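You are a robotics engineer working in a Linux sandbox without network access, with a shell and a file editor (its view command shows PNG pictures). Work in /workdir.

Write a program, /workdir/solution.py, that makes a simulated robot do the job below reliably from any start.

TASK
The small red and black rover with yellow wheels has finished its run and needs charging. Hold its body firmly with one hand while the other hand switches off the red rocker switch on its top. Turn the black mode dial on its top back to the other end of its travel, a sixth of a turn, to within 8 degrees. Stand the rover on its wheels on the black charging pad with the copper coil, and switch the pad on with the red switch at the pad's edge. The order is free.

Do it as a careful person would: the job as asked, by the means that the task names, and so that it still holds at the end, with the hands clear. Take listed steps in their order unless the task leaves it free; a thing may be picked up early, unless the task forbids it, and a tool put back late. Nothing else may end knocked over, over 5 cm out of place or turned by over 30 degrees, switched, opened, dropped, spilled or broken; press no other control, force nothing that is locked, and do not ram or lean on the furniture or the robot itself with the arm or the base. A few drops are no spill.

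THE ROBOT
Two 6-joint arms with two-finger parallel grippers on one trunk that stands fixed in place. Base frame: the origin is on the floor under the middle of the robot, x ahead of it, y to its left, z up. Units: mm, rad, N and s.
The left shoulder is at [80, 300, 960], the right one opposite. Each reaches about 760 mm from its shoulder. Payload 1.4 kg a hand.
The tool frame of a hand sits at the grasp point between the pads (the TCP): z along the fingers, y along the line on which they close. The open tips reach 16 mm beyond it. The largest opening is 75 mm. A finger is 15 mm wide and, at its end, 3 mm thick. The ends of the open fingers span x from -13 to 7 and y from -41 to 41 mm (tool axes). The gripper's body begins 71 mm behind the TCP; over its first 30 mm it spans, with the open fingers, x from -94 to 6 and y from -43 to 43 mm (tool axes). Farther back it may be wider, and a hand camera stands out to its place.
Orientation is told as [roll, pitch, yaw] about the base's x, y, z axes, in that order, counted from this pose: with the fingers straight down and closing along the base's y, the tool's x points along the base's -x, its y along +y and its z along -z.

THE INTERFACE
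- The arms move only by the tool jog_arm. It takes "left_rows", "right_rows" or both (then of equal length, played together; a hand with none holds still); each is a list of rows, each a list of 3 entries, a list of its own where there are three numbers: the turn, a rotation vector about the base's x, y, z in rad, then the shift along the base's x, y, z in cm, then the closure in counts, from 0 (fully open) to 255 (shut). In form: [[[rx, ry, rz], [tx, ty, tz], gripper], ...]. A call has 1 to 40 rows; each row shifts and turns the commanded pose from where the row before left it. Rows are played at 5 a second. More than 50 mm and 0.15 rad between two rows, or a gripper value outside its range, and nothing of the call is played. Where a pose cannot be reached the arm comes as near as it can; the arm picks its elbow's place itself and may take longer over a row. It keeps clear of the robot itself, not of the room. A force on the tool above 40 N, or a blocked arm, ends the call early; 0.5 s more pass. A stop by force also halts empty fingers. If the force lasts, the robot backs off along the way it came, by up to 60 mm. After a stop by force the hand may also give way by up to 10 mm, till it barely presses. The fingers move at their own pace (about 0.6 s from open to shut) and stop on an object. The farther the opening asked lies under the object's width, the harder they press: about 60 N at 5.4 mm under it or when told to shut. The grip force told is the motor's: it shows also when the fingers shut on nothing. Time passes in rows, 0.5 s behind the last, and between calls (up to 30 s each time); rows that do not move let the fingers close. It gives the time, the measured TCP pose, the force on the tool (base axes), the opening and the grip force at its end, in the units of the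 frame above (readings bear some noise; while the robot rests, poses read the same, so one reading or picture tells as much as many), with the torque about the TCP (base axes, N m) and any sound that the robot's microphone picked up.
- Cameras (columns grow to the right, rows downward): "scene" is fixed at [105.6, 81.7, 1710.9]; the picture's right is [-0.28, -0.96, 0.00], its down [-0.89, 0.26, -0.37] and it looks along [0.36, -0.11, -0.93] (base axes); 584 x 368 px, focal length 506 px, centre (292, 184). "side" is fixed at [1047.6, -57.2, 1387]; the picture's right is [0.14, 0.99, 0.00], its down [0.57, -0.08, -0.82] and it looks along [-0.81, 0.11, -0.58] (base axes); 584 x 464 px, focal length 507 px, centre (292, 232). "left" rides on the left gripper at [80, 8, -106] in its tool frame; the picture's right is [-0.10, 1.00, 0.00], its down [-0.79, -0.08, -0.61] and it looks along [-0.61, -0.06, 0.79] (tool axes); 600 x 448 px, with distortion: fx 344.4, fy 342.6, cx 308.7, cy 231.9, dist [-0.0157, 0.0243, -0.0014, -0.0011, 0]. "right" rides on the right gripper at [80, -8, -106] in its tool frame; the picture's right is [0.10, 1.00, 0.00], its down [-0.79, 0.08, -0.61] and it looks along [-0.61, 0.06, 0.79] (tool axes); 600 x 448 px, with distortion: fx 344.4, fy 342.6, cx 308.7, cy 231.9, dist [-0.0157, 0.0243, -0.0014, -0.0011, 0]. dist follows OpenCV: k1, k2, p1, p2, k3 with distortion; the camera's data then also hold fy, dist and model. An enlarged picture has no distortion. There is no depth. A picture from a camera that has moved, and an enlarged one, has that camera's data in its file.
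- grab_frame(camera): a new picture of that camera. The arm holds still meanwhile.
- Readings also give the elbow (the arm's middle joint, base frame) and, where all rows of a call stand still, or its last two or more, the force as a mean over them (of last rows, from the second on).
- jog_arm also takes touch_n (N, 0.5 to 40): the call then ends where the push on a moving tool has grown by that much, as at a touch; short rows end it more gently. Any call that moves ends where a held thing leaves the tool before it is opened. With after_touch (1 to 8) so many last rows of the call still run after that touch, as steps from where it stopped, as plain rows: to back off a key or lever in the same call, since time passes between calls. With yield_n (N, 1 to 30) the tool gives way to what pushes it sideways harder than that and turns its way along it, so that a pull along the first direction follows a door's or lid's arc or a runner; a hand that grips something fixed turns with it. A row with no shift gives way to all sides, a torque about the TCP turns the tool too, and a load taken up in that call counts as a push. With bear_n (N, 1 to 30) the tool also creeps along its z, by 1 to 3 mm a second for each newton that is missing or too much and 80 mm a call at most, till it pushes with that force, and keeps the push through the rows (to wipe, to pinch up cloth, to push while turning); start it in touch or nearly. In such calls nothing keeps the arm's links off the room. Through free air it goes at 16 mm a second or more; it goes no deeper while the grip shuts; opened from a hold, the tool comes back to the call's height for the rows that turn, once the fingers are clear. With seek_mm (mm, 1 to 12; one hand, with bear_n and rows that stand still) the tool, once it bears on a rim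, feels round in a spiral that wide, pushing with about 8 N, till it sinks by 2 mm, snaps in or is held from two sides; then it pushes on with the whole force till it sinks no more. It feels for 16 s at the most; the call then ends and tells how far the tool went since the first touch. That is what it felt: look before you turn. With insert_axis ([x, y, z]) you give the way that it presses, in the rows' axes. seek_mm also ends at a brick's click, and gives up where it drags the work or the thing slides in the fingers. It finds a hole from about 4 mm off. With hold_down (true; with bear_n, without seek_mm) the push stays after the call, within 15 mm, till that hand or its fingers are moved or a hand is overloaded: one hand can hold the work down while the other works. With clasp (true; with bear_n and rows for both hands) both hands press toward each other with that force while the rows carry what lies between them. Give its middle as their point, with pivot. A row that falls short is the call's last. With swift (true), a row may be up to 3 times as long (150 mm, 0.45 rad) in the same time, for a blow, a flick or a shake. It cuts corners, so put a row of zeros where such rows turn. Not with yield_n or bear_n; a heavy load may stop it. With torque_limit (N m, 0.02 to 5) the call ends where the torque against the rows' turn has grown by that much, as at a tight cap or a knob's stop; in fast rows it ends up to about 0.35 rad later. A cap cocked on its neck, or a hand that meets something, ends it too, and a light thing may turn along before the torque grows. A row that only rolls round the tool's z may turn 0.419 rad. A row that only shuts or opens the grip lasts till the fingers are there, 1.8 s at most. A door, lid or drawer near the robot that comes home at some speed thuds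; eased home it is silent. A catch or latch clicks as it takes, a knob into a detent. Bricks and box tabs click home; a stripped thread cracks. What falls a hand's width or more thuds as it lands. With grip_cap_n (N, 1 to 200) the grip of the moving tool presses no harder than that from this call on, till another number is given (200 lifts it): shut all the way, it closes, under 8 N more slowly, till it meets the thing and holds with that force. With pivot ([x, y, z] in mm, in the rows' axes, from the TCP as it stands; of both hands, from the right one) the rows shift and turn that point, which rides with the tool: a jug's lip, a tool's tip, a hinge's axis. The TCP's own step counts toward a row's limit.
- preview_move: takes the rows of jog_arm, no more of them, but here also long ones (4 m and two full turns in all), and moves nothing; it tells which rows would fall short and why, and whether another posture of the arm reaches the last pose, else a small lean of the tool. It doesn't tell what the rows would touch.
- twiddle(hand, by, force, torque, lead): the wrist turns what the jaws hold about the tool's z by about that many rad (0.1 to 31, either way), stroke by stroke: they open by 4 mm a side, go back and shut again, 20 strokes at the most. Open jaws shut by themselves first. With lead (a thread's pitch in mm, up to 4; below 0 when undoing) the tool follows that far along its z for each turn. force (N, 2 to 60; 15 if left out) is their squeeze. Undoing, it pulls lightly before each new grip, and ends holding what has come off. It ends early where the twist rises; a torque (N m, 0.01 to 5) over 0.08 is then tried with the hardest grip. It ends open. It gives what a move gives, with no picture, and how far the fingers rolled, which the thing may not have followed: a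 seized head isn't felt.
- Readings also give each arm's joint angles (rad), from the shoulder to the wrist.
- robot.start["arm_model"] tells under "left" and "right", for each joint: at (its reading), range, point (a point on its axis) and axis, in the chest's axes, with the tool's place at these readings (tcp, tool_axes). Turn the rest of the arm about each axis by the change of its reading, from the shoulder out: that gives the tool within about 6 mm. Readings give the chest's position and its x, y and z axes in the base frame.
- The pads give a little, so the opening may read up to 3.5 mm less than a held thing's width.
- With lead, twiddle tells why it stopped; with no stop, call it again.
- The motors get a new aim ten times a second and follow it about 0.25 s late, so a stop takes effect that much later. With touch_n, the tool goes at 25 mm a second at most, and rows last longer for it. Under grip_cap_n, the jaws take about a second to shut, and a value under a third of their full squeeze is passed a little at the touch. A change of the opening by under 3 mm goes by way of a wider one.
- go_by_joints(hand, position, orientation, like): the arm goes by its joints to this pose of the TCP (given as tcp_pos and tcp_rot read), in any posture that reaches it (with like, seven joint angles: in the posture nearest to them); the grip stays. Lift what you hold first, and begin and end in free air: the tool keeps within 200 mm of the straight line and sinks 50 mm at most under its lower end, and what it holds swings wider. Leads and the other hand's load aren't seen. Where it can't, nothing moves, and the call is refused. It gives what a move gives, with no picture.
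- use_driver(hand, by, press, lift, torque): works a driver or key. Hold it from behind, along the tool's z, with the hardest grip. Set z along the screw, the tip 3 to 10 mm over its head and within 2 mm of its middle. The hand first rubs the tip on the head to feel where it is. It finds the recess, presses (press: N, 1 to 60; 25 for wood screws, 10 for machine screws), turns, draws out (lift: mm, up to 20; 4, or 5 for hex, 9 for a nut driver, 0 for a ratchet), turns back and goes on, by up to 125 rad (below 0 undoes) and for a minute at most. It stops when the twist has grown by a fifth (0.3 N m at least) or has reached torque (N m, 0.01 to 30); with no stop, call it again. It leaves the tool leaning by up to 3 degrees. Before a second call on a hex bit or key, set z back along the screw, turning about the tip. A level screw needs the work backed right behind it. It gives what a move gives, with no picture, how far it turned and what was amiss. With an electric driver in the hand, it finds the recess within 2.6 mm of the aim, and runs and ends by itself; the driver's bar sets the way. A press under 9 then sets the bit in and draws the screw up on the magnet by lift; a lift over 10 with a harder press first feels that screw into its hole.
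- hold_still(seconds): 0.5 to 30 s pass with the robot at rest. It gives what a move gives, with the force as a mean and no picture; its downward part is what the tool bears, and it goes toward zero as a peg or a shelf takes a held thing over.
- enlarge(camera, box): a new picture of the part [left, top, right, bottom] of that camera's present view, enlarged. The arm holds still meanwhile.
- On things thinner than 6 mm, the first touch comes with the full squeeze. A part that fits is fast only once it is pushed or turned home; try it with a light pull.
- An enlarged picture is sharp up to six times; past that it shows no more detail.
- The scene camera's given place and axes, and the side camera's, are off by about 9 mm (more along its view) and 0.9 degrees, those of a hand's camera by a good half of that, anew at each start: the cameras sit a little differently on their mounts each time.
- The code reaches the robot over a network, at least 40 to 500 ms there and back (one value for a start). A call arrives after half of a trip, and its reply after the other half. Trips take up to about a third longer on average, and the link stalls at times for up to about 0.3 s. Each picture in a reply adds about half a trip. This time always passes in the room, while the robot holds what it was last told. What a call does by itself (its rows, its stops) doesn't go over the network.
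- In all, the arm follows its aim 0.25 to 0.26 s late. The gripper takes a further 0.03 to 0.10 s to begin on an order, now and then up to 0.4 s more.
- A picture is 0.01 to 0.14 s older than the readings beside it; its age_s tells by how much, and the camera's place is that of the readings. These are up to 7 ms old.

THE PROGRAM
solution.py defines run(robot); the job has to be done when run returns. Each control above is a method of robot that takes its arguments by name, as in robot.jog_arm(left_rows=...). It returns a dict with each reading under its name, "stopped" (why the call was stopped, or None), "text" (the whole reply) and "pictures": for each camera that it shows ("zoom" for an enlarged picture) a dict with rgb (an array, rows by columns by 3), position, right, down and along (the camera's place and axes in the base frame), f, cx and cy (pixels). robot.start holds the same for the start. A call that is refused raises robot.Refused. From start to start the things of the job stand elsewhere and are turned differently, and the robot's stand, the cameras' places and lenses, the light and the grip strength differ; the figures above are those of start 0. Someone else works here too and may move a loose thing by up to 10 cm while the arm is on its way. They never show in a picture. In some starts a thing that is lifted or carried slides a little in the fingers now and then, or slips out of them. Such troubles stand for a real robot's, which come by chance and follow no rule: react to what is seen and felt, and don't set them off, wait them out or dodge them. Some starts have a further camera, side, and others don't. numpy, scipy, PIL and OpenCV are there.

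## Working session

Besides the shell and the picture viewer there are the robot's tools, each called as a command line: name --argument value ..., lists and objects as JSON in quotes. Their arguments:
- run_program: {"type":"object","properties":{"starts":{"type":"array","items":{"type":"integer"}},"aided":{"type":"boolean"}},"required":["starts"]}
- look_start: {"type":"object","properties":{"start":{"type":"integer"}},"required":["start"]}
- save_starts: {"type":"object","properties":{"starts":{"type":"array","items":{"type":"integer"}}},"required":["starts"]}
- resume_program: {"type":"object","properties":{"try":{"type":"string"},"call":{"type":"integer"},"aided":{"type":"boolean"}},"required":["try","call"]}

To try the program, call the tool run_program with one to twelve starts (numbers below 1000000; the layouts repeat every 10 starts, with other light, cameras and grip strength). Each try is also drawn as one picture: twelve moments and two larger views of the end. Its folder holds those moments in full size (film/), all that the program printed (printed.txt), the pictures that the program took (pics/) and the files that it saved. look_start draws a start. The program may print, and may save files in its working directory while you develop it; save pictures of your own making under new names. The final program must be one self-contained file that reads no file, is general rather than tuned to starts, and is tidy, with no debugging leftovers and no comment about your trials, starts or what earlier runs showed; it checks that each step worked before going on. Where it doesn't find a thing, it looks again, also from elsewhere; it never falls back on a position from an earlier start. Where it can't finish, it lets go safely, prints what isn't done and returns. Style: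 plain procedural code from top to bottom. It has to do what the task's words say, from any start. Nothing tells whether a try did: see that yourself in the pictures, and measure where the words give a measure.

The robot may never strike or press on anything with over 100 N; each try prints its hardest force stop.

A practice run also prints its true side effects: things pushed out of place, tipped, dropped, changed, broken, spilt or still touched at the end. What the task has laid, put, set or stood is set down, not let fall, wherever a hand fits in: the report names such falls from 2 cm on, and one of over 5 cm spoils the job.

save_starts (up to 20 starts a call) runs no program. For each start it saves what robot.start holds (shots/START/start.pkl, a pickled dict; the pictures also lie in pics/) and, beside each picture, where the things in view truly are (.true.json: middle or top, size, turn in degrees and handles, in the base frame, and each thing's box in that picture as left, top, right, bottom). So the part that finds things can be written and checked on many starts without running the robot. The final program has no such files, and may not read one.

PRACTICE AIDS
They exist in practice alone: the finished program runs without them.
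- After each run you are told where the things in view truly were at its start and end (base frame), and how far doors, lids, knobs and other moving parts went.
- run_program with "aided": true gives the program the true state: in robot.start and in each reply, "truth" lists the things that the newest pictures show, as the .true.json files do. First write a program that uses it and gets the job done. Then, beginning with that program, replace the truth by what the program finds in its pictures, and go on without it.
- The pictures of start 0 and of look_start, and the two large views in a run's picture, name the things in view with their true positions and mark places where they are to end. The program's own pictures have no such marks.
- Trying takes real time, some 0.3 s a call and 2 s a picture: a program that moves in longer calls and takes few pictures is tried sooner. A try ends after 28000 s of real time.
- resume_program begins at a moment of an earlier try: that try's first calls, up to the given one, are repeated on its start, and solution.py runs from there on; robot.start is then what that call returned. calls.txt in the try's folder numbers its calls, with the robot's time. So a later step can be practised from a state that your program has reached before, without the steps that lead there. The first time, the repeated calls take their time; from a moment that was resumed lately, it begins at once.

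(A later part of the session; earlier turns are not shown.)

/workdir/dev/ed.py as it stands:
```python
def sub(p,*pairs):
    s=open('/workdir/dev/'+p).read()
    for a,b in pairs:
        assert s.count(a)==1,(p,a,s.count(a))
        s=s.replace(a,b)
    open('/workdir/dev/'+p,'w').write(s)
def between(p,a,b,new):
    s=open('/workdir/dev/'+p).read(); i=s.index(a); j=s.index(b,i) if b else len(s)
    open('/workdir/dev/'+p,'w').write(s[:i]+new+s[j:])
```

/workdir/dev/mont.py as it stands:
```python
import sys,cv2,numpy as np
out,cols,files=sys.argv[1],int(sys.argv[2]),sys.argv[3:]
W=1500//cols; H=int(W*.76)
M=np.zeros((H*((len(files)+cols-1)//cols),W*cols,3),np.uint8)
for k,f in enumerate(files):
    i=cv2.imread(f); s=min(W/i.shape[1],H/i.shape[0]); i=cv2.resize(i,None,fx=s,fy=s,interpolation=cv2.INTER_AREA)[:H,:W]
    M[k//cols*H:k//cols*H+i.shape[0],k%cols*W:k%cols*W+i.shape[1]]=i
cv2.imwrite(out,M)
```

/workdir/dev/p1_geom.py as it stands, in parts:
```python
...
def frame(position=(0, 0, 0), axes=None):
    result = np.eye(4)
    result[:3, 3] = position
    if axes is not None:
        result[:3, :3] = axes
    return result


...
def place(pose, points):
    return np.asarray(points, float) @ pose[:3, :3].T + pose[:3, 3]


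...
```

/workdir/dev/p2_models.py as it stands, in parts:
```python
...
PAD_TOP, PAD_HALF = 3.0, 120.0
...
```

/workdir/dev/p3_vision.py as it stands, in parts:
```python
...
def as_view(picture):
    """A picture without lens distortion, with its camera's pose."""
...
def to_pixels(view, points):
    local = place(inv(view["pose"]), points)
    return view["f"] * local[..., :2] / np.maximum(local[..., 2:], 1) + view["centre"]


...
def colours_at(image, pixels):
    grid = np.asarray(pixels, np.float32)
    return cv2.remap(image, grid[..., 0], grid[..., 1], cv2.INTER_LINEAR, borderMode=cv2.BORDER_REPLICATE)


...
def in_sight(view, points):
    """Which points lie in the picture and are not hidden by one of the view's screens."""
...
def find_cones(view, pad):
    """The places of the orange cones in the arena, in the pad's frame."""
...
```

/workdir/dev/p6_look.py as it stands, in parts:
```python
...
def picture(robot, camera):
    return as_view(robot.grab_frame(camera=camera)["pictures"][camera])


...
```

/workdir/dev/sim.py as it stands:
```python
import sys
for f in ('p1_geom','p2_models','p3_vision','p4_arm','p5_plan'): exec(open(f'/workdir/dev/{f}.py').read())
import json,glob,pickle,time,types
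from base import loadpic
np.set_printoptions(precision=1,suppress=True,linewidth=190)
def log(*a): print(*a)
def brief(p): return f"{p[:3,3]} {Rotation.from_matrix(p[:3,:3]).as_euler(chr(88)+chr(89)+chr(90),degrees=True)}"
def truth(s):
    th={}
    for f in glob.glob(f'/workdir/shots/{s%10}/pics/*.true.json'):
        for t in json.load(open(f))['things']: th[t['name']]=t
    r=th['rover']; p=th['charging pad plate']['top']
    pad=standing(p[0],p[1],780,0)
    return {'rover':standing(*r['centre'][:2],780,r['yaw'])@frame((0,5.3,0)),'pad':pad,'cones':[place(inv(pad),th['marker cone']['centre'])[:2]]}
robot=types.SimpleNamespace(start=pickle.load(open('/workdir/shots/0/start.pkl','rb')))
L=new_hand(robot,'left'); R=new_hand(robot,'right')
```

run_program --starts '[13,15,17,18,19,21,22]'

```text
start 13: the program ran to its end; ended at 205 s after 108 calls; force stops 0; side effects: none; picture: runs/019_start13/film.png
truly, at the start (base frame, mm): rover middle [588.0, 44.0, 807.0], turned 2.0 degrees; rover power switch middle [556.0, 9.0, 836.0], turned to 12.0 degrees (shut -12.0, open 12.0); rover mode dial middle [586.0, 90.0, 844.0], turned to 60.0 degrees (shut 0.0, open 60.0); charging pad plate top [530.0, -200.0, 783.0], turned 0.0 degrees; charging pad power switch middle [380.0, -181.0, 812.0], turned to -12.0 degrees (shut -12.0, open 12.0); marker cone middle [510.0, 292.0, 824.0], turned 51.0 degrees; rover right wheel middle [521.0, 13.0, 812.0], turned to 0.0 degrees (shut 0.0, open 360.0); rover go button middle [615.0, 1.0, 838.0], slid to -0.0 (shut 0.0, open 3.0); rover left wheel middle [657.0, 17.0, 812.0], turned to 0.0 degrees (shut 0.0, open 360.0)
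truly, at the end (base frame, mm): rover middle [529.0, -192.0, 810.0], turned 2.0 degrees; rover power switch middle [498.0, -228.0, 839.0], turned to -12.0 degrees (shut -12.0, open 12.0); rover mode dial middle [527.0, -146.0, 847.0], turned to 0.0 degrees (shut 0.0, open 60.0); charging pad plate top [530.0, -200.0, 783.0], turned 0.0 degrees; charging pad power switch middle [380.0, -179.0, 812.0], turned to 12.0 degrees (shut -12.0, open 12.0); marker cone middle [510.0, 292.0, 824.0], turned 51.0 degrees; rover right wheel middle [462.0, -224.0, 815.0], turned to 55.5 degrees (shut 0.0, open 360.0); rover go button middle [556.0, -235.0, 841.0], slid to -0.0 (shut 0.0, open 3.0)
truly, parts that move: rover power switch turns from -12 (shut) to 12 (open) degrees: 12 at the start, -12 to 12 on the way, -12 at the end; rover mode dial turns from 0 (shut) to 60 (open) degrees: 60 at the start, -0 to 60 on the way, 0 at the end; charging pad power switch turns from -12 (shut) to 12 (open) degrees: -12 at the start, -12 to 12 on the way, 12 at the end; rover right wheel turns from 0 (shut) to 360 (open) degrees: 0 at the start, 0 to 56.5 on the way, 55.5 at the end; rover go button slides from 0 (shut) to 3 (open) mm: -0 at the start, -0 to -0 on the way, -0 at the end; rover left wheel turns from 0 (shut) to 360 (open) degrees: 0 at the start, 0 to 253.8 on the way, 253.8 at the end
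The rover is off, its dial is back, and it is charging.

start 15: the program ran to its end; ended at 185 s after 102 calls; force stops 0; side effects: none; picture: runs/019_start15/film.png
truly, at the start (base frame, mm): rover middle [603.0, 171.0, 807.0], turned 38.0 degrees; rover power switch middle [598.0, 124.0, 836.0], turned to 12.0 degrees (shut -12.0, open 12.0); rover mode dial middle [575.0, 207.0, 844.0], turned to 60.0 degrees (shut 0.0, open 60.0); charging pad plate top [530.0, -100.0, 783.0], turned 0.0 degrees; charging pad power switch middle [380.0, -81.0, 812.0], turned to -12.0 degrees (shut -12.0, open 12.0); marker cone middle [510.0, 488.0, 824.0], turned 51.0 degrees; rover right wheel middle [568.0, 106.0, 812.0], turned to 0.0 degrees (shut 0.0, open 360.0); rover go button middle [650.0, 151.0, 838.0], slid to -0.0 (shut 0.0, open 3.0); rover left wheel middle [675.0, 189.0, 812.0], turned to 0.0 degrees (shut 0.0, open 360.0)
truly, at the end (base frame, mm): rover middle [519.0, -94.0, 810.0], turned 5.0 degrees; rover power switch middle [489.0, -132.0, 839.0], turned to -12.0 degrees (shut -12.0, open 12.0); rover mode dial middle [515.0, -49.0, 847.0], turned to 0.0 degrees (shut 0.0, open 60.0); charging pad plate top [530.0, -100.0, 783.0], turned 0.0 degrees; charging pad power switch middle [380.0, -79.0, 812.0], turned to 12.0 degrees (shut -12.0, open 12.0); marker cone middle [510.0, 488.0, 824.0], turned 51.0 degrees
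truly, parts that move: rover power switch turns from -12 (shut) to 12 (open) degrees: 12 at the start, -12 to 12 on the way, -12 at the end; rover mode dial turns from 0 (shut) to 60 (open) degrees: 60 at the start, -0 to 60 on the way, 0 at the end; charging pad power switch turns from -12 (shut) to 12 (open) degrees: -12 at the start, -12 to 12 on the way, 12 at the end; rover right wheel turns from 0 (shut) to 360 (open) degrees: 0 at the start, -0.3 to 119.3 on the way, 119.2 at the end; rover go button slides from 0 (shut) to 3 (open) mm: -0 at the start, -0 to -0 on the way, -0 at the end; rover left wheel turns from 0 (shut) to 360 (open) degrees: 0 at the start, -0.2 to 236.2 on the way, 235.7 at the end
The rover is off, its dial is back, and it is charging.

start 17: the program ran to its end; ended at 188 s after 103 calls; force stops 0; side effects: none; picture: runs/019_start17/film.png
truly, at the start (base frame, mm): rover middle [542.0, 221.0, 807.0], turned -18.0 degrees; rover power switch middle [500.0, 198.0, 836.0], turned to 12.0 degrees (shut -12.0, open 12.0); rover mode dial middle [556.0, 264.0, 844.0], turned to 60.0 degrees (shut 0.0, open 60.0); charging pad plate top [530.0, -150.0, 783.0], turned 0.0 degrees; charging pad power switch middle [380.0, -131.0, 812.0], turned to -12.0 degrees (shut -12.0, open 12.0); rover right wheel middle [468.0, 213.0, 812.0], turned to 0.0 degrees (shut 0.0, open 360.0); rover go button middle [552.0, 171.0, 838.0], slid to -0.0 (shut 0.0, open 3.0); marker cone middle [510.0, 462.0, 824.0], turned 51.0 degrees; rover left wheel middle [598.0, 172.0, 812.0], turned to 0.0 degrees (shut 0.0, open 360.0)
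truly, at the end (base frame, mm): rover middle [524.0, -149.0, 810.0], turned 4.0 degrees; rover power switch middle [494.0, -186.0, 839.0], turned to -12.0 degrees (shut -12.0, open 12.0); rover mode dial middle [521.0, -103.0, 847.0], turned to 0.0 degrees (shut 0.0, open 60.0); charging pad plate top [530.0, -150.0, 783.0], turned 0.0 degrees; charging pad power switch middle [380.0, -129.0, 812.0], turned to 12.0 degrees (shut -12.0, open 12.0); marker cone middle [510.0, 462.0, 824.0], turned 51.0 degrees; rover right wheel middle [458.0, -183.0, 815.0], turned to 43.0 degrees (shut 0.0, open 360.0)
truly, parts that move: rover power switch turns from -12 (shut) to 12 (open) degrees: 12 at the start, -12 to 12 on the way, -12 at the end; rover mode dial turns from 0 (shut) to 60 (open) degrees: 60 at the start, -0 to 60 on the way, 0 at the end; charging pad power switch turns from -12 (shut) to 12 (open) degrees: -12 at the start, -12 to 12 on the way, 12 at the end; rover right wheel turns from 0 (shut) to 360 (open) degrees: 0 at the start, -4 to 44.6 on the way, 43 at the end; rover go button slides from 0 (shut) to 3 (open) mm: -0 at the start, -0 to -0 on the way, -0 at the end; rover left wheel turns from 0 (shut) to 360 (open) degrees: 0 at the start, 0 to 465.2 on the way, 465.2 at the end
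The rover is off, its dial is back, and it is charging.

start 18: the program ran to its end; ended at 195 s after 106 calls; force stops 0; side effects: none; picture: runs/019_start18/film.png
truly, at the start (base frame, mm): rover middle [538.0, 49.0, 807.0], turned -2.0 degrees; rover power switch middle [504.0, 16.0, 836.0], turned to 12.0 degrees (shut -12.0, open 12.0); rover mode dial middle [539.0, 95.0, 844.0], turned to 60.0 degrees (shut 0.0, open 60.0); charging pad plate top [580.0, -150.0, 783.0], turned 0.0 degrees; charging pad power switch middle [430.0, -131.0, 812.0], turned to -12.0 degrees (shut -12.0, open 12.0); marker cone middle [486.0, 400.0, 824.0], turned 51.0 degrees; rover right wheel middle [469.0, 22.0, 812.0], turned to 0.0 degrees (shut 0.0, open 360.0); rover go button middle [562.0, 4.0, 838.0], slid to -0.0 (shut 0.0, open 3.0); rover left wheel middle [605.0, 18.0, 812.0], turned to 0.0 degrees (shut 0.0, open 360.0)
truly, at the end (base frame, mm): rover middle [574.0, -147.0, 810.0], turned 4.0 degrees; rover power switch middle [543.0, -184.0, 839.0], turned to -12.0 degrees (shut -12.0, open 12.0); rover mode dial middle [571.0, -102.0, 847.0], turned to 0.0 degrees (shut 0.0, open 60.0); charging pad plate top [580.0, -150.0, 783.0], turned 0.0 degrees; charging pad power switch middle [430.0, -129.0, 812.0], turned to 12.0 degrees (shut -12.0, open 12.0); marker cone middle [486.0, 400.0, 824.0], turned 51.0 degrees
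truly, parts that move: rover power switch turns from -12 (shut) to 12 (open) degrees: 12 at the start, -12 to 12 on the way, -12 at the end; rover mode dial turns from 0 (shut) to 60 (open) degrees: 60 at the start, -0 to 60 on the way, 0 at the end; charging pad power switch turns from -12 (shut) to 12 (open) degrees: -12 at the start, -12 to 12 on the way, 12 at the end; rover right wheel turns from 0 (shut) to 360 (open) degrees: 0 at the start, -2.6 to 11 on the way, 9.3 at the end; rover go button slides from 0 (shut) to 3 (open) mm: -0 at the start, -0 to -0 on the way, -0 at the end; rover left wheel turns from 0 (shut) to 360 (open) degrees: 0 at the start, -0.3 to 266.7 on the way, 266.7 at the end
The rover is off, its dial is back, and it is charging.

start 19: the program ran to its end; ended at 304 s after 156 calls; force stops 0; side effects: none; picture: runs/019_start19/film.png
truly, at the start (base frame, mm): rover middle [545.0, 142.0, 807.0], turned 44.0 degrees; rover power switch middle [545.0, 94.0, 836.0], turned to 12.0 degrees (shut -12.0, open 12.0); rover mode dial middle [514.0, 174.0, 844.0], turned to 60.0 degrees (shut 0.0, open 60.0); charging pad plate top [530.0, -150.0, 783.0], turned 0.0 degrees; charging pad power switch middle [380.0, -131.0, 812.0], turned to -12.0 degrees (shut -12.0, open 12.0); marker cone middle [448.0, 400.0, 824.0], turned 51.0 degrees; rover left wheel middle [615.0, 167.0, 812.0], turned to 0.0 degrees (shut 0.0, open 360.0); rover go button middle [594.0, 127.0, 838.0], slid to -0.0 (shut 0.0, open 3.0); rover right wheel middle [517.0, 73.0, 812.0], turned to 0.0 degrees (shut 0.0, open 360.0)
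truly, at the end (base frame, mm): rover middle [543.0, -149.0, 810.0], turned 3.0 degrees; rover power switch middle [512.0, -186.0, 839.0], turned to -12.0 degrees (shut -12.0, open 12.0); rover mode dial middle [541.0, -103.0, 847.0], turned to 0.0 degrees (shut 0.0, open 60.0); charging pad plate top [530.0, -150.0, 783.0], turned 0.0 degrees; charging pad power switch middle [380.0, -129.0, 812.0], turned to 12.0 degrees (shut -12.0, open 12.0); marker cone middle [448.0, 400.0, 824.0], turned 51.0 degrees; rover right wheel middle [477.0, -182.0, 815.0], turned to 17.3 degrees (shut 0.0, open 360.0)
truly, parts that move: rover power switch turns from -12 (shut) to 12 (open) degrees: 12 at the start, -12 to 12 on the way, -12 at the end; rover mode dial turns from 0 (shut) to 60 (open) degrees: 60 at the start, -0 to 60 on the way, 0 at the end; charging pad power switch turns from -12 (shut) to 12 (open) degrees: -12 at the start, -12 to 12 on the way, 12 at the end; rover left wheel turns from 0 (shut) to 360 (open) degrees: 0 at the start, 0 to 450.3 on the way, 450.3 at the end; rover go button slides from 0 (shut) to 3 (open) mm: -0 at the start, -0 to -0 on the way, -0 at the end; rover right wheel turns from 0 (shut) to 360 (open) degrees: 0 at the start, 0 to 21.7 on the way, 17.3 at the end
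A step failed: the rover is not where it was seen before.
A step failed: the rover is not where it was seen before.
The rover is off, its dial is back, and it is charging.

start 21: the program ran to its end; ended at 198 s after 103 calls; force stops 0; side effects: none; picture: runs/019_start21/film.png
truly, at the start (base frame, mm): rover middle [535.0, 281.0, 807.0], turned 8.0 degrees; rover power switch middle [507.0, 242.0, 836.0], turned to 12.0 degrees (shut -12.0, open 12.0); rover mode dial middle [529.0, 326.0, 844.0], turned to 60.0 degrees (shut 0.0, open 60.0); charging pad plate top [530.0, -100.0, 783.0], turned 0.0 degrees; charging pad power switch middle [380.0, -81.0, 812.0], turned to -12.0 degrees (shut -12.0, open 12.0); marker cone middle [510.0, 516.0, 824.0], turned 51.0 degrees; rover right wheel middle [472.0, 242.0, 812.0], turned to 0.0 degrees (shut 0.0, open 360.0)
truly, at the end (base frame, mm): rover middle [534.0, -91.0, 810.0], turned 2.0 degrees; rover power switch middle [502.0, -127.0, 839.0], turned to -12.0 degrees (shut -12.0, open 12.0); rover mode dial middle [532.0, -46.0, 847.0], turned to 0.0 degrees (shut 0.0, open 60.0); charging pad plate top [530.0, -100.0, 783.0], turned 0.0 degrees; charging pad power switch middle [380.0, -79.0, 812.0], turned to 12.0 degrees (shut -12.0, open 12.0); marker cone middle [510.0, 516.0, 824.0], turned 51.0 degrees
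truly, parts that move: rover power switch turns from -12 (shut) to 12 (open) degrees: 12 at the start, -12 to 12 on the way, -12 at the end; rover mode dial turns from 0 (shut) to 60 (open) degrees: 60 at the start, -0 to 60 on the way, 0 at the end; charging pad power switch turns from -12 (shut) to 12 (open) degrees: -12 at the start, -12 to 12 on the way, 12 at the end; rover right wheel turns from 0 (shut) to 360 (open) degrees: 0 at the start, 0 to 90.9 on the way, 89.3 at the end; rover go button slides from 0 (shut) to 3 (open) mm: -0 at the start, -0 to -0 on the way, -0 at the end; rover left wheel turns from 0 (shut) to 360 (open) degrees: 0 at the start, 0 to 526.7 on the way, 526.7 at the end
The rover is off, its dial is back, and it is charging.

start 22: the program ran to its end; ended at 229 s after 124 calls; force stops 0; side effects: none; picture: runs/019_start22/film.png
truly, at the start (base frame, mm): rover middle [515.0, 190.0, 807.0], turned 12.0 degrees; rover power switch middle [490.0, 149.0, 836.0], turned to 12.0 degrees (shut -12.0, open 12.0); rover mode dial middle [505.0, 234.0, 844.0], turned to 60.0 degrees (shut 0.0, open 60.0); charging pad plate top [580.0, -100.0, 783.0], turned 0.0 degrees; charging pad power switch middle [430.0, -81.0, 812.0], turned to -12.0 degrees (shut -12.0, open 12.0); marker cone middle [449.0, 450.0, 824.0], turned 51.0 degrees; rover right wheel middle [455.0, 146.0, 812.0], turned to 0.0 degrees (shut 0.0, open 360.0); rover go button middle [549.0, 151.0, 838.0], slid to -0.0 (shut 0.0, open 3.0); rover left wheel middle [588.0, 175.0, 812.0], turned to 0.0 degrees (shut 0.0, open 360.0)
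truly, at the end (base frame, mm): rover middle [573.0, -93.0, 810.0], turned 3.0 degrees; rover power switch middle [542.0, -130.0, 839.0], turned to -12.0 degrees (shut -12.0, open 12.0); rover mode dial middle [570.0, -48.0, 847.0], turned to 0.0 degrees (shut 0.0, open 60.0); charging pad plate top [580.0, -100.0, 783.0], turned 0.0 degrees; charging pad power switch middle [430.0, -79.0, 812.0], turned to 12.0 degrees (shut -12.0, open 12.0); marker cone middle [449.0, 450.0, 824.0], turned 51.0 degrees
truly, parts that move: rover power switch turns from -12 (shut) to 12 (open) degrees: 12 at the start, -12 to 12 on the way, -12 at the end; rover mode dial turns from 0 (shut) to 60 (open) degrees: 60 at the start, -0 to 60 on the way, 0 at the end; charging pad power switch turns from -12 (shut) to 12 (open) degrees: -12 at the start, -12 to 12 on the way, 12 at the end; rover right wheel turns from 0 (shut) to 360 (open) degrees: 0 at the start, -2.3 to 97.4 on the way, 96.1 at the end; rover go button slides from 0 (shut) to 3 (open) mm: -0 at the start, -0 to -0 on the way, -0 at the end; rover left wheel turns from 0 (shut) to 360 (open) degrees: 0 at the start, -0.2 to 273.2 on the way, 273.2 at the end
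The rover is off, its dial is back, and it is charging.
```

```bash
cd /workdir; dev/lg.sh runs/019*
```

```text
== runs/019_start13
#0f.95 #1f.97 
 S rover 57 251 3 0 1 2 #4l.75[3 -5 7] plan(right -80 -35 39 0 -20 0 -5 76 4 sc 20) #5l.73[3 5 22] plan(right -80 -35 39 0 -20 0 -5 76 4 sc 20) #6a.64[0 1 -2] 
 S rover -10 84 6 -1 0 6 #10l.73[10 -16 0] #11a.51[2 -8 -2] #14l.82[4 4 14] #15a.78[0 -5 -1] press2(0 1 -1) press5(-1 -2 -6) #17a.75[0 2 0] lamp(66 47) #18a.76[0 3 -3] dial(-28 145) #19a.73[0 0 0] #21a.76[0 -3 0] dial(31 165) 
 S rover -3 16 10 1 0 2 #24l.91[0 0 17] #25a.89[-1 -3 -1] press2(2 1 -2) #27a.88[0 1 0] lamp(255 75) 
 S rover -3 15 10 1 0 2 
== runs/019_start15
#0f.96 #1f.98 
 S rover 70 276 -1 0 0 38 #4l.78[4 15 4] plan(left -84 -34 38 -11 -20 4 -5 76 4 sc 19) #5a.62[6 -4 9] haul(-2 -22 5) 
 S rover -16 75 4 -2 0 4 #9l.62[22 -1 -8] #10a.49[6 -9 -2] unsettled(-3 0 -4 0 1 0) #13l.78[9 9 6] #14a.74[3 0 1] press2(-1 -2 -4) #16a.66[-1 2 1] lamp(56 44) #17a.67[-2 1 -4] dial(-29 150) #18a.65[1 -1 0] #20a.67[-1 0 1] dial(29 150) 
 S rover -14 12 8 0 0 5 #23l.81[6 -5 8] #24a.85[2 3 0] press2(-1 0 -4) #26a.85[0 0 0] lamp(250 68) 
 S rover -14 12 9 1 0 5 
== runs/019_start17
#0f.94 #1f.97 
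 S rover 14 377 -1 -1 0 -18 #4l.87[8 -2 -13] plan(left -84 -34 38 -11 -20 4 -5 76 4 sc 19) #5a.64[6 1 1] 
 S rover -11 66 4 -3 0 4 #9l.76[14 6 -2] #10a.51[4 3 -4] #13l.89[15 6 -11] #14a.76[0 -3 1] press2(-1 0 -4) #16a.69[-1 1 1] lamp(72 53) #17a.73[4 1 -2] dial(-30 143) #18a.73[2 -3 0] #20a.73[0 -1 1] dial(31 148) 
 S rover -6 6 4 -1 0 4 #23l.75[14 14 -11] #24a.87[4 -3 0] press2(2 0 -3) #26a.84[-1 2 0] lamp(252 71) 
 S rover -6 6 4 0 0 4 
== runs/019_start18
#0f.88 #1f.98 
 S rover -41 205 -4 -1 0 -2 #4l.72[-19 -4 -11] plan(right -80 -35 39 0 -20 0 -5 76 4 sc 20) #5l.73[-7 0 -2] plan(right -80 -35 39 0 -20 0 -5 76 4 sc 20) #6a.64[0 1 4] 
 S rover -14 70 1 -3 0 6 #10l.63[-16 1 -6] #11a.54[5 0 0] #14l.88[-6 -6 -8] #15a.67[0 4 -1] press2(-2 -2 -4) #17a.60[0 1 0] lamp(59 44) #18a.55[0 3 0] dial(-30 143) #19a.57[0 -2 -1] #21a.58[-1 1 1] dial(30 167) 
 S rover -6 7 0 -1 0 3 #24l.85[-8 -13 -2] #25a.86[-2 3 0] press2(0 1 -3) #27a.82[0 2 1] lamp(255 75) 
 S rover -6 6 1 -1 0 4 
== runs/019_start19
#0f.92 #1f.99 
 S rover 11 296 0 0 1 44 #4l.84[24 -18 -3] plan(left -84 -34 38 -11 -20 4 -5 76 4 sc 19) #5a.68[0 2 -2] 
 S rover -2 80 4 -2 0 6 #9l.80[18 -15 7] #10a.53[4 -4 -2] F18 #13l.84[33 -8 2] #14a.77[1 -3 -1] press2(-3 -1 -5) #16a.72[-1 1 0] lamp(75 45) #17a.67[0 5 -3] dial(-29 177) #18a.19[0 2 10] 
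 !! TROUBLE the rover is not where it was seen before
 S rover 9 9 8 0 1 3 #21l.77[18 -17 10] #22a.58[0 0 -2] #25l.82[31 -9 6] #26a.70[1 1 -5] dial(-30 177) #27a.24[-1 7 17] 
 !! TROUBLE the rover is not where it was seen before
 S rover 10 9 8 0 1 4 #30l.79[18 -17 9] #31a.57[-1 0 -2] #34l.82[30 -9 6] #35a.71[1 1 -5] dial(-30 160) #36a.73[2 1 2] #38a.74[3 0 2] dial(30 165) 
 S rover 10 8 8 0 0 3 #41l.74[23 -7 6] #42a.83[-1 -2 -2] press2(2 1 -3) #44a.80[-1 2 0] lamp(255 83) 
 S rover 10 8 8 1 1 3 
== runs/019_start21
#0f.77 #1f.93 #2f.97 
 S rover 6 386 -3 0 -1 8 #5l.84[6 23 -3] plan(left -80 -35 39 0 -20 0 -5 76 4 sc 20) #6a.62[-3 -2 4] 
 S rover -4 86 1 -2 -1 6 #10l.65[-4 15 1] #11a.54[3 -1 -1] #14l.85[-8 27 -10] #15a.77[4 -2 1] press2(-2 -1 -3) #17a.73[0 0 0] lamp(79 40) #18a.65[-1 2 -4] dial(-29 146) #19a.66[1 -1 0] #21a.64[-1 1 0] dial(30 146) 
 S rover 5 15 5 0 -1 2 #24l.85[-9 14 -14] #25a.87[2 1 2] press2(1 1 -2) #27a.84[0 -2 0] lamp(232 58) 
 S rover 5 15 5 0 -1 2 
== runs/019_start22
#0f.94 #1f.99 
 S rover -66 295 0 0 0 12 #4l.77[-22 -1 -2] plan(left 71 -35 38 0 -25 0 -45 290 -15 sc 33) #5a.58[5 -3 4] F18 
 S rover -47 287 -1 -1 0 -15 #9l.75[-21 -1 -3] plan(left -84 -34 38 -11 -20 4 -5 76 4 sc 19) #10a.60[4 0 -4] haul(6 -50 5) 
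 S rover -12 69 2 -3 0 4 #14l.65[-12 -8 -3] #15a.53[5 -5 2] #18l.84[-14 5 3] #19a.60[1 -4 1] press2(-1 -2 -3) #21a.56[-1 2 0] lamp(66 43) #22a.54[4 -1 -3] dial(-30 140) #23a.56[0 -1 0] #25a.58[0 0 0] dial(27 145) 
 S rover -8 13 6 1 0 3 #28l.83[-15 8 2] #29a.82[3 -4 -1] press2(1 2 -2) #31a.78[1 -1 1] lamp(212 52) 
 S rover -8 13 6 1 0 3 
```

```bash
cd /workdir/runs; grep -n -A22 "shot 16 again" 019_start19/log.txt | cut -c1-140; awk '/ROUND 1/,/ROUND 2/' 019_start22/log.txt | grep -v "shot\|off\|settle" | cut -c1-130;  python3 ../dev/mont.py /workdir/dev/m.png 3 019_start19/dbg_{17,18,27}.jpg 019_start22/dbg_{10,11,13}.jpg
```

```text
105:  shot 16 again 0.72 [ 550.2 -140.3  792.1] [ 6.8 -3.2  0.6]
106-  off [-0.7  1.2 -0.1] [0.  0.2 0.3]
107-  lamp 75.16472 45.12207
108-  dial scores [ 44.  44.  44.  44.  44.  86.  82.  82.  77.  77. 102.  95. 102.  89. 100.  89.  83.  89.  76.  89.  75.  71.  75.  65.  
109-  38.]
110-    r [ 540.8 -114.9  914.6] lag [-0.7  1.1 -4.3] F [-3.8 -2.1 -0.6] w 44.4 0.0 
111-    settle [0.1 0.5 1.1] [-0.  -0.2 -0.3] [0. 0. 1. 0. 0. 1.]
112-  shot 17 again 0.67 [ 550.1 -135.   789. ] [ 8.  -3.3  0.9]
113-  off [-0.   5.3 -3.1] [ 1.3 -0.1  0.4]
114-  dial -29.0 177.15761
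115-  dial scores [ 50.  50.  50.  50.  50.  91.  86.  87.  81.  81. 102.  95. 102.  89. 102.  89.  83.  89.  77.  89.  75.  72.  75.  65.  
116-  38.]
117-    r [ 542.5 -110.7  914.4] lag [-1.3 -2.2 -6.7] F [-12.   -3.6  -2.2] w 44.4 0.1 
118-    settle [-0.6 -1.4 -1.4] [-0.1  0.6 -0.1] [0. 0. 1. 0. 0. 1.]
119-  shot 18 again 0.19 [ 550.1 -132.7  799.2] [ 8.8 -1.9  1.3]
120-  off [-0.   2.2 10.2] [0.7 1.4 0.4]
121-  travel right (0, 0.1) 0 27 [-0.82, 0.5, 1.28, 1.36, 1.57, -0.04]
122-    r [ 296.7 -557.8  957.1] lag [ 0.2 -1.9 -2.4] F [-2.5  3.4 -1.3] w 73.3 0.0 
123-    l [568.3 -84.3 838.2] lag [ 4.2  0.2 19.6] F [ 3.9 -1.5 -4.8] w 37.3 0.5 
124-    l [570.2 -96.3 835.7] lag [-1.6 -0.8 -0.4] F [-11.3   5.1   3.3] w 74.9 0.0 
125-    l [512.6 -32.6 910.2] lag [-1.5 -0.5  6.1] F [10.2 -2.5 -3.5] w 74.9 0.0 
126-TROUBLE the rover is not where it was seen before
127-  travel left (0, 0) 0 26 [-0.82, 0.5, 1.28, 1.36, 1.57, -0.04]
  travel left (0, 0) 18 23 [0.22, 0.62, 1.12, 1.23, 1.57, 0.0]
    l [472.5 207.  944.3] lag [ 1.4 -0.9 -2. ] F [-2.9  0.4  0. ] w 75.2 0.1 
  plan left [-83.9 -33.9  38.5] [-10.6 -19.7   3.6] to [-5. 76.  4.] score 19 effort 5.2
  travel left (0, 0) 0 11 [0.21, 0.39, 1.77, 0.68, 1.39, 0.02]
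    l [431.  188.6 879.4] lag [ 0.6 -0.4  3.1] F [ 5.2 -1.1 -0.5] w 75.2 0.1 
    l [434.9 187.3 843.9] lag [-2.  -1.2 -5. ] F [ 3.7 -0.8  2.8] w 75.2 0.1 
    l [441.6 179.4 809.6] lag [-0.4 -1.  -2.7] F [-1.7  0.6  1.7] w 75.2 0.1 
    l [442.2 179.2 810.9] lag [ 3.8 -2.7  7.9] F [ 2.4  0.  -3.1] w 75.2 0.1 
    l [441.8 178.1 811.3] lag [ 3.4 -1.4  5.2] F [ 1.3  0.7 -0.1] w 63.6 57.6 
    l [440.7 178.  813. ] lag [ 7.3 -3.9 16.2] F [ 0.8 -0.9 -4.6] w 63.5 57.3 
    l [476.3  91.3 813.4] lag [ 12.4 -16.9   6.4] F [-0.9  1.5 -0.5] w 63.5 57.2 
    haul [  9.4 -13.3   5.9] [-2.5 -2.8 -1.7]
    l [481.1  74.6 815.2] lag [ 15.9 -15.3  10.9] F [-5.7  4.2 -2.2] w 63.5 57.4 
    haul [4.6 3.4 4.1] [-1.9 -3.7 -1.2]
    l [484.   76.3 818. ] lag [ 22.1 -12.3  18.7] F [ 3.  -2.  -4.8] w 63.5 57.0 
    haul [1.7 1.7 1.3] [-1.7 -4.1 -1.1]
    l [487.6  28.  816.3] lag [  8.  -53.8   6.2] F [-1.5  8.6  2.8] w 63.5 57.4 
    haul [  5.5 -49.7   5. ] [-8.8 -3.1 -1.6]
    l [492.8 -31.9 818.6] lag [  6.7 -20.5   9.3] F [-0.2  1.4 -1.9] w 63.5 56.9 
    haul [ 0.3 10.2  2.7] [-2.7 -2.3 -1.7]
    l [492.4 -30.  818.7] lag [ 11.5 -11.   23.1] F [ 7.9 -5.6 -2.1] w 63.5 57.1 
    haul [0.7 8.3 2.6] [-1.7 -2.  -1.1]
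    l [492.4 -26.6 818.4] lag [12.4 -5.7 25.9] F [ 6.6 -5.4 -3.3] w 63.5 57.3 
    l [490.2 -44.4 818.4] lag [  4.1 -21.4   5.3] F [-4.7  5.9 -0.4] w 63.5 57.3 
    haul [  2.1 -17.2   3.9] [-2.8 -2.  -1.3]
    l [490.3 -68.9 822.8] lag [  4.1 -15.1   5. ] F [-4.6  4.2  1.9] w 63.5 57.0 
    haul [ 2.   7.3 -0.5] [-1.4 -1.5 -1.5]
    l [493.6 -68.6 819.9] lag [ 7.5 -7.7 19.3] F [ 6.2 -4.9 -4. ] w 63.5 56.9 
    haul [-1.3  7.   2.4] [-0.8 -1.2 -0.9]
    l [501.6 -73.5 835.6] lag [-1.5  4.7  5.8] F [ 8.  -6.7  0. ] w 63.5 57.1 
    l [489.5 -66.8 818.4] lag [14.1 -8.1 12.8] F [ 9.7 -8.4  0.2] w 63.5 57.2 
    l [489.4 -67.3 818.3] lag [ 2.2 -1.   5.5] F [-2.2  0.9 -0.4] w 74.8 0.0 
    l [480.1 -60.7 875.7] lag [ 0.1  0.9 -0.7] F [ 7.9 -6.4  1.4] w 74.8 0.0 
  travel left (0.1, 0) 4 34 [-0.82, 0.5, 1.28, 1.36, 1.57, -0.04]
    l [303.7 560.3 959.1] lag [-4.2 -1.2  3.6] F [3.2 3.  0.6] w 74.8 0.1 
survey pad [594.  -95.6 776.6] [ 0.   0.  -0.2] rover [-11.9  69.3   2.4] [-2.6 -0.3  4.2] []
```

View /workdir/dev/m.png

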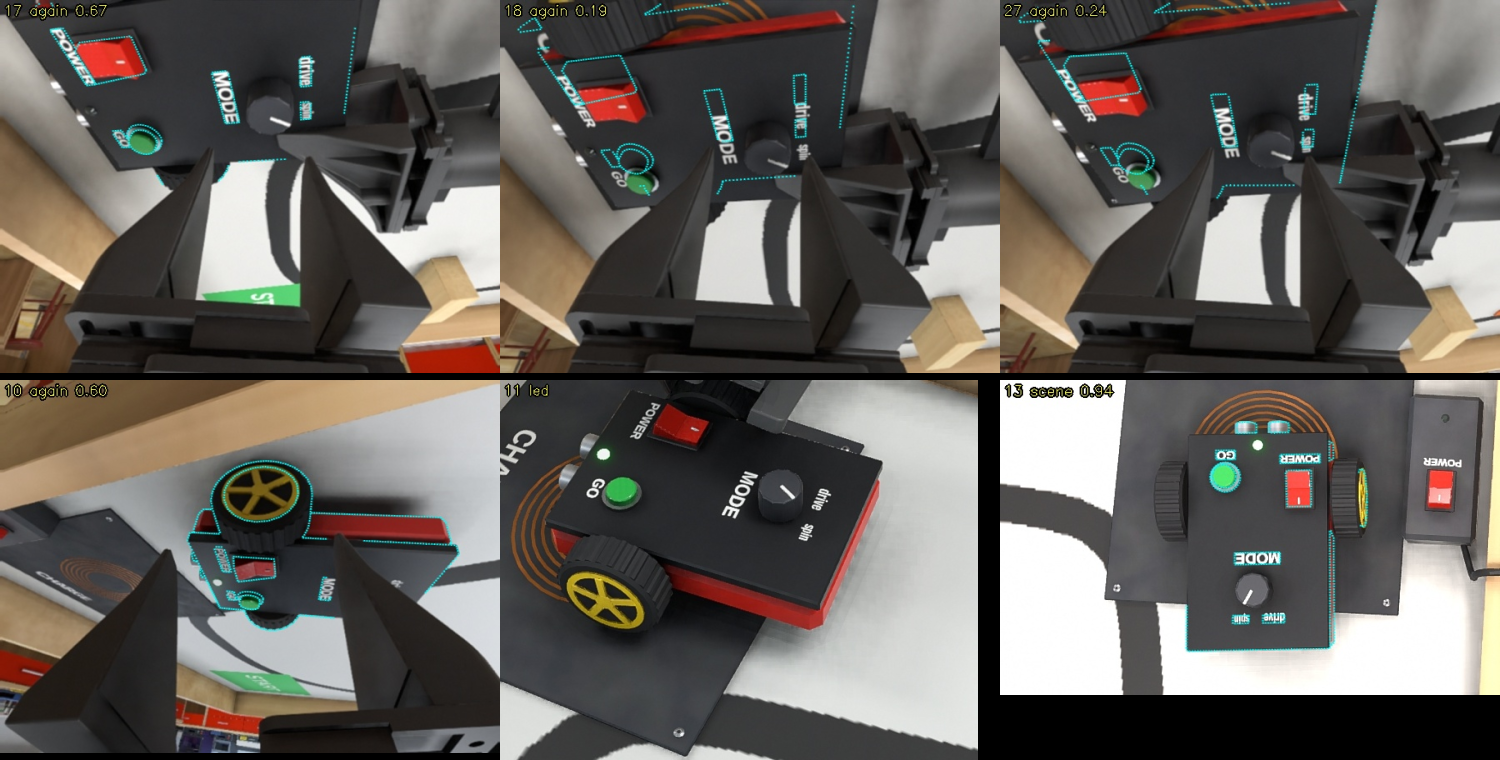

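```bash
cd /workdir/runs; for d in 018* 019*; do echo $d $(grep survey $d/log.txt | sed 's/.*\] \[\(array.*\|\)\]$/\1/' | tr -d ' ' | sed 's/^$/none/' | tr '\n' ' '); done; ls 019_start22/pics/*.png | head -12 | tr '\n' ' '; P=019_start22/pics; python3 ../dev/mont.py /workdir/dev/m.png 3 $P/000_scene.png $P/000_left.png $(ls $P/*_left.png | sed -n 2,3p) $(ls $P/*_scene.png | sed -n 2p) $P/000_side.png
```

```text
018_start10 none none none none
018_start11 array([-22.6,615.3]) array([-21.8,616.7]) array([-21.1,615.6]) array([-21.3,616.6])
018_start12 array([-132.3,547.5]) array([-132.3,547.5]) array([-132.7,549.]) array([-132.3,547.7]) array([-132.2,549.7])
018_start14 array([-70.2,551.]) array([-70.3,551.]) array([-70.6,552.5]) array([-70.3,551.7]) array([-69.8,553.3])
018_start16 array([112.,548.2]) array([111.4,548.3]) array([112.,548.7]) array([112.2,548.6]) array([113.2,550.2])
019_start13 array([-21.5,491.4]) array([-21.2,492.4]) array([-21.1,491.6]) array([-21.,492.3])
019_start15 array([-21.1,588.1]) array([-21.3,588.8]) array([-21.1,588.2]) array([-19.8,589.7])
019_start17 array([-21.,611.9]) array([-20.,611.8]) array([-21.,611.6]) array([-19.,613.5])
019_start18 array([-94.9,545.6]) array([-94.8,545.8]) array([-94.7,546.]) array([-94.4,548.])
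019_start19 array([-85.3,549.4]) array([-85.3,550.1]) array([-84.6,549.9]) array([-84.4,549.9]) array([-85.,549.6]) array([-83.9,551.1])
019_start21 array([-15.1,608.4]) array([-18.4,607.1]) array([-18.4,607.1]) array([-18.,607.5])
019_start22 none none none none none
019_start22/pics/000_left.png 019_start22/pics/000_right.png 019_start22/pics/000_scene.png 019_start22/pics/000_side.png 019_start22/pics/002_left.png 019_start22/pics/005_right.png 019_start22/pics/006_scene.png 019_start22/pics/007_zoom.png 019_start22/pics/008_zoom.png 019_start22/pics/011_left.png 019_start22/pics/014_left.png 019_start22/pics/029_zoom.png 
```

View /workdir/dev/m.png

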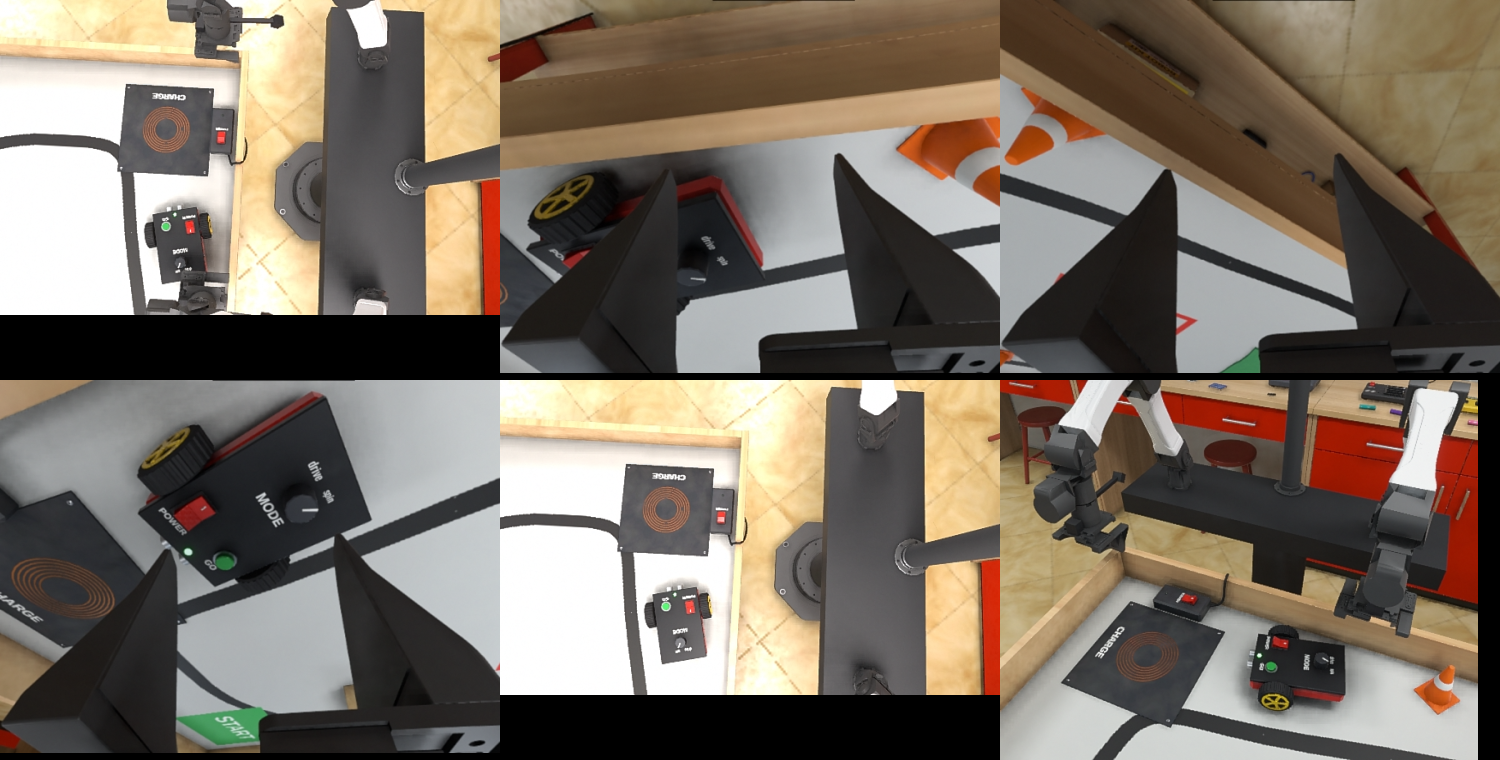

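```bash
cd /workdir/dev; python3 - <<'E'
from ed import *
between('p3_vision.py','def find_cones',None,'''def find_cones(view, pad):
    """The places of the orange cones in the arena, in the pad's frame."""
    cell = 4.0
    xs, ys = np.meshgrid(np.arange(-170, 450, cell), np.arange(PAD_HALF + 30, 900, cell))
    orange = np.zeros(xs.shape, np.float32)
    for height in (4, 15, 30, 75):
        points = place(pad, np.dstack([xs, ys, np.full(xs.shape, height)]))
        red, green, blue = np.moveaxis(colours_at(view["image"], to_pixels(view, points)) + 12, -1, 0)
        orange += (red > 1.45 * green) & (green > 1.3 * blue) & in_sight(view, points.reshape(-1, 3)).reshape(xs.shape)
    orange = cv2.GaussianBlur(orange / 4, (0, 0), 16 / cell)
    peaks = (orange > 0.25) & (orange == cv2.dilate(orange, np.ones((31, 31), np.uint8)))
    return list(np.c_[xs[peaks], ys[peaks]])


''')
E
cat > t31.py <<'E'
from sim import *
for s in range(60):
    st=pickle.load(open(f'/workdir/shots/{s}/start.pkl','rb')); w=truth(s); o=''
    for cam in ('scene','side','left'):
        if cam not in st['pictures']: o+=' side-- '; continue
        v=as_view(st['pictures'][cam]); c=find_cones(v,w['pad'])
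        vis=in_sight(v,place(w['pad'],[[*w['cones'][0],20]]))[0]
        o+=f" {cam}{'+' if vis else '-'} "+' '.join(str((x-w['cones'][0]).round().astype(int).tolist()).replace(' ','') for x in c)
    print(s,o)
E
python3 t31.py
```

```text
0  scene+  side+ [-4,-20] left+ [-4,-8]
1  scene+  side+ [10,2] left- [-6,-26]
2  scene+  side-  left+ [-11,-8]
3  scene+ [18,-14] side+ [26,-10] left+ [-14,2]
4  scene+ [8,-28] side+ [16,-8] left+ [-40,-8]
5  scene+ [-6,-18] side+ [6,-26] left+ [2,-6]
6  scene+ [-17,4] side-  left+ [-13,-36]
7  scene+  side+ [26,-6] left+ [-26,-26]
8  scene+  side+ [12,0] left+ [-16,-4]
9  scene-  side+ [20,0] left+ [-12,-12]
10  scene-  side+ [12,-12] left+ [-4,-8]
11  scene+ [-6,-6] side-  left+ [-30,22] [-150,42]
12  scene+  side+ [17,-12] left+ [-7,-8]
13  scene+ [-10,-18] side-  left+ [-18,-2]
14  scene+  side-  left+ [-24,-4]
15  scene+ [-2,10] side+ [18,-14] left+ [2,-10]
16  scene+ [3,-40] side+ [11,-12] left+ [-5,-8]
17  scene+  side+ [6,-22] left+ [-18,-18]
18  scene+  side+ [-4,0] left+ [-28,-8]
19  scene+  side+ [8,-12] left+ [-20,-8]
20  scene-  side+ [16,-20] left+ [-24,-20]
21  scene+ [6,-34] side+ [6,-22] left+ [-18,26] [-130,54]
22  scene-  side+ [13,-12] left+ [-15,-8]
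23  scene+ [2,2] side-  left+ [-14,2]
24  scene-  side+ [16,-16] left+ 
25  scene+  side-  left+ [6,-6]
26  scene+ [7,0] side-  left+ 
27  scene+  side+ [18,-14] left+ [-18,-30]
28  scene+ [24,-24] side+ [16,-16] left+ [-20,-8]
29  scene+  side+ [24,4] left+ [-16,-12]
30  scene+  side-  left+ [-4,-8]
31  scene- [10,-38] side+  left+ [126,-14] [-6,18] [-150,58]
32  scene+ [1,16] side+ [-3,-28] left+ [-3,-8]
33  scene+ [-10,-30] side+ [6,2] left+ [-22,-2]
34  scene+  side-  left+ 
35  scene+  side-  left+ [-6,-14]
36  scene+ [-17,0] side+ [19,-20] left+ [-5,-28]
37  scene+  side-  left+ [-26,-10]
38  scene-  side-  left+ [-32,0]
39  scene+  side+ [12,-20] left+ [-12,-12]
40  scene+ [-12,8] side+ [16,-8] left+ [-16,-16]
41  scene+ [-26,-10] side-  left+ [-26,26]
42  scene+  side+ [17,-8] left+ [-11,-12]
43  scene+ [-2,-30] side-  left+ [-18,-2]
44  scene+  side+ [4,-16] left+ [-36,-12]
45  scene+ [6,30] side+ [10,-34] left+ [6,-6]
46  scene+ [-5,-12] side-  left+ [-13,-16]
47  scene+ [2,22] side+ [2,-14] left+ [-26,-22]
48  scene+ [20,-8] side+ [16,4] left+ [-24,-8]
49  scene+  side+ [20,-8] left+ [-4,-4]
50  scene+ [24,-4] side+ [4,0] left+ [-4,-12]
51  scene+ [-2,-30] side+ [26,-26] left+ [-26,26]
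52  scene+ [-39,8] side+ [17,0] left+ [-15,-12]
53  scene+  side+ [10,14] left+ [-26,-6]
54  scene-  side+ [4,0] left+ [-40,0]
55  scene-  side+ [-6,6] left+ [2,-6]
56  scene+  side+ [23,4] left+ [-5,-36]
57  scene+  side+ [10,-18] left+ [-18,-14]
58  scene+  side-  left+ [-20,4]
59  scene+  side+ [24,-8] left+ [-16,-12]
```

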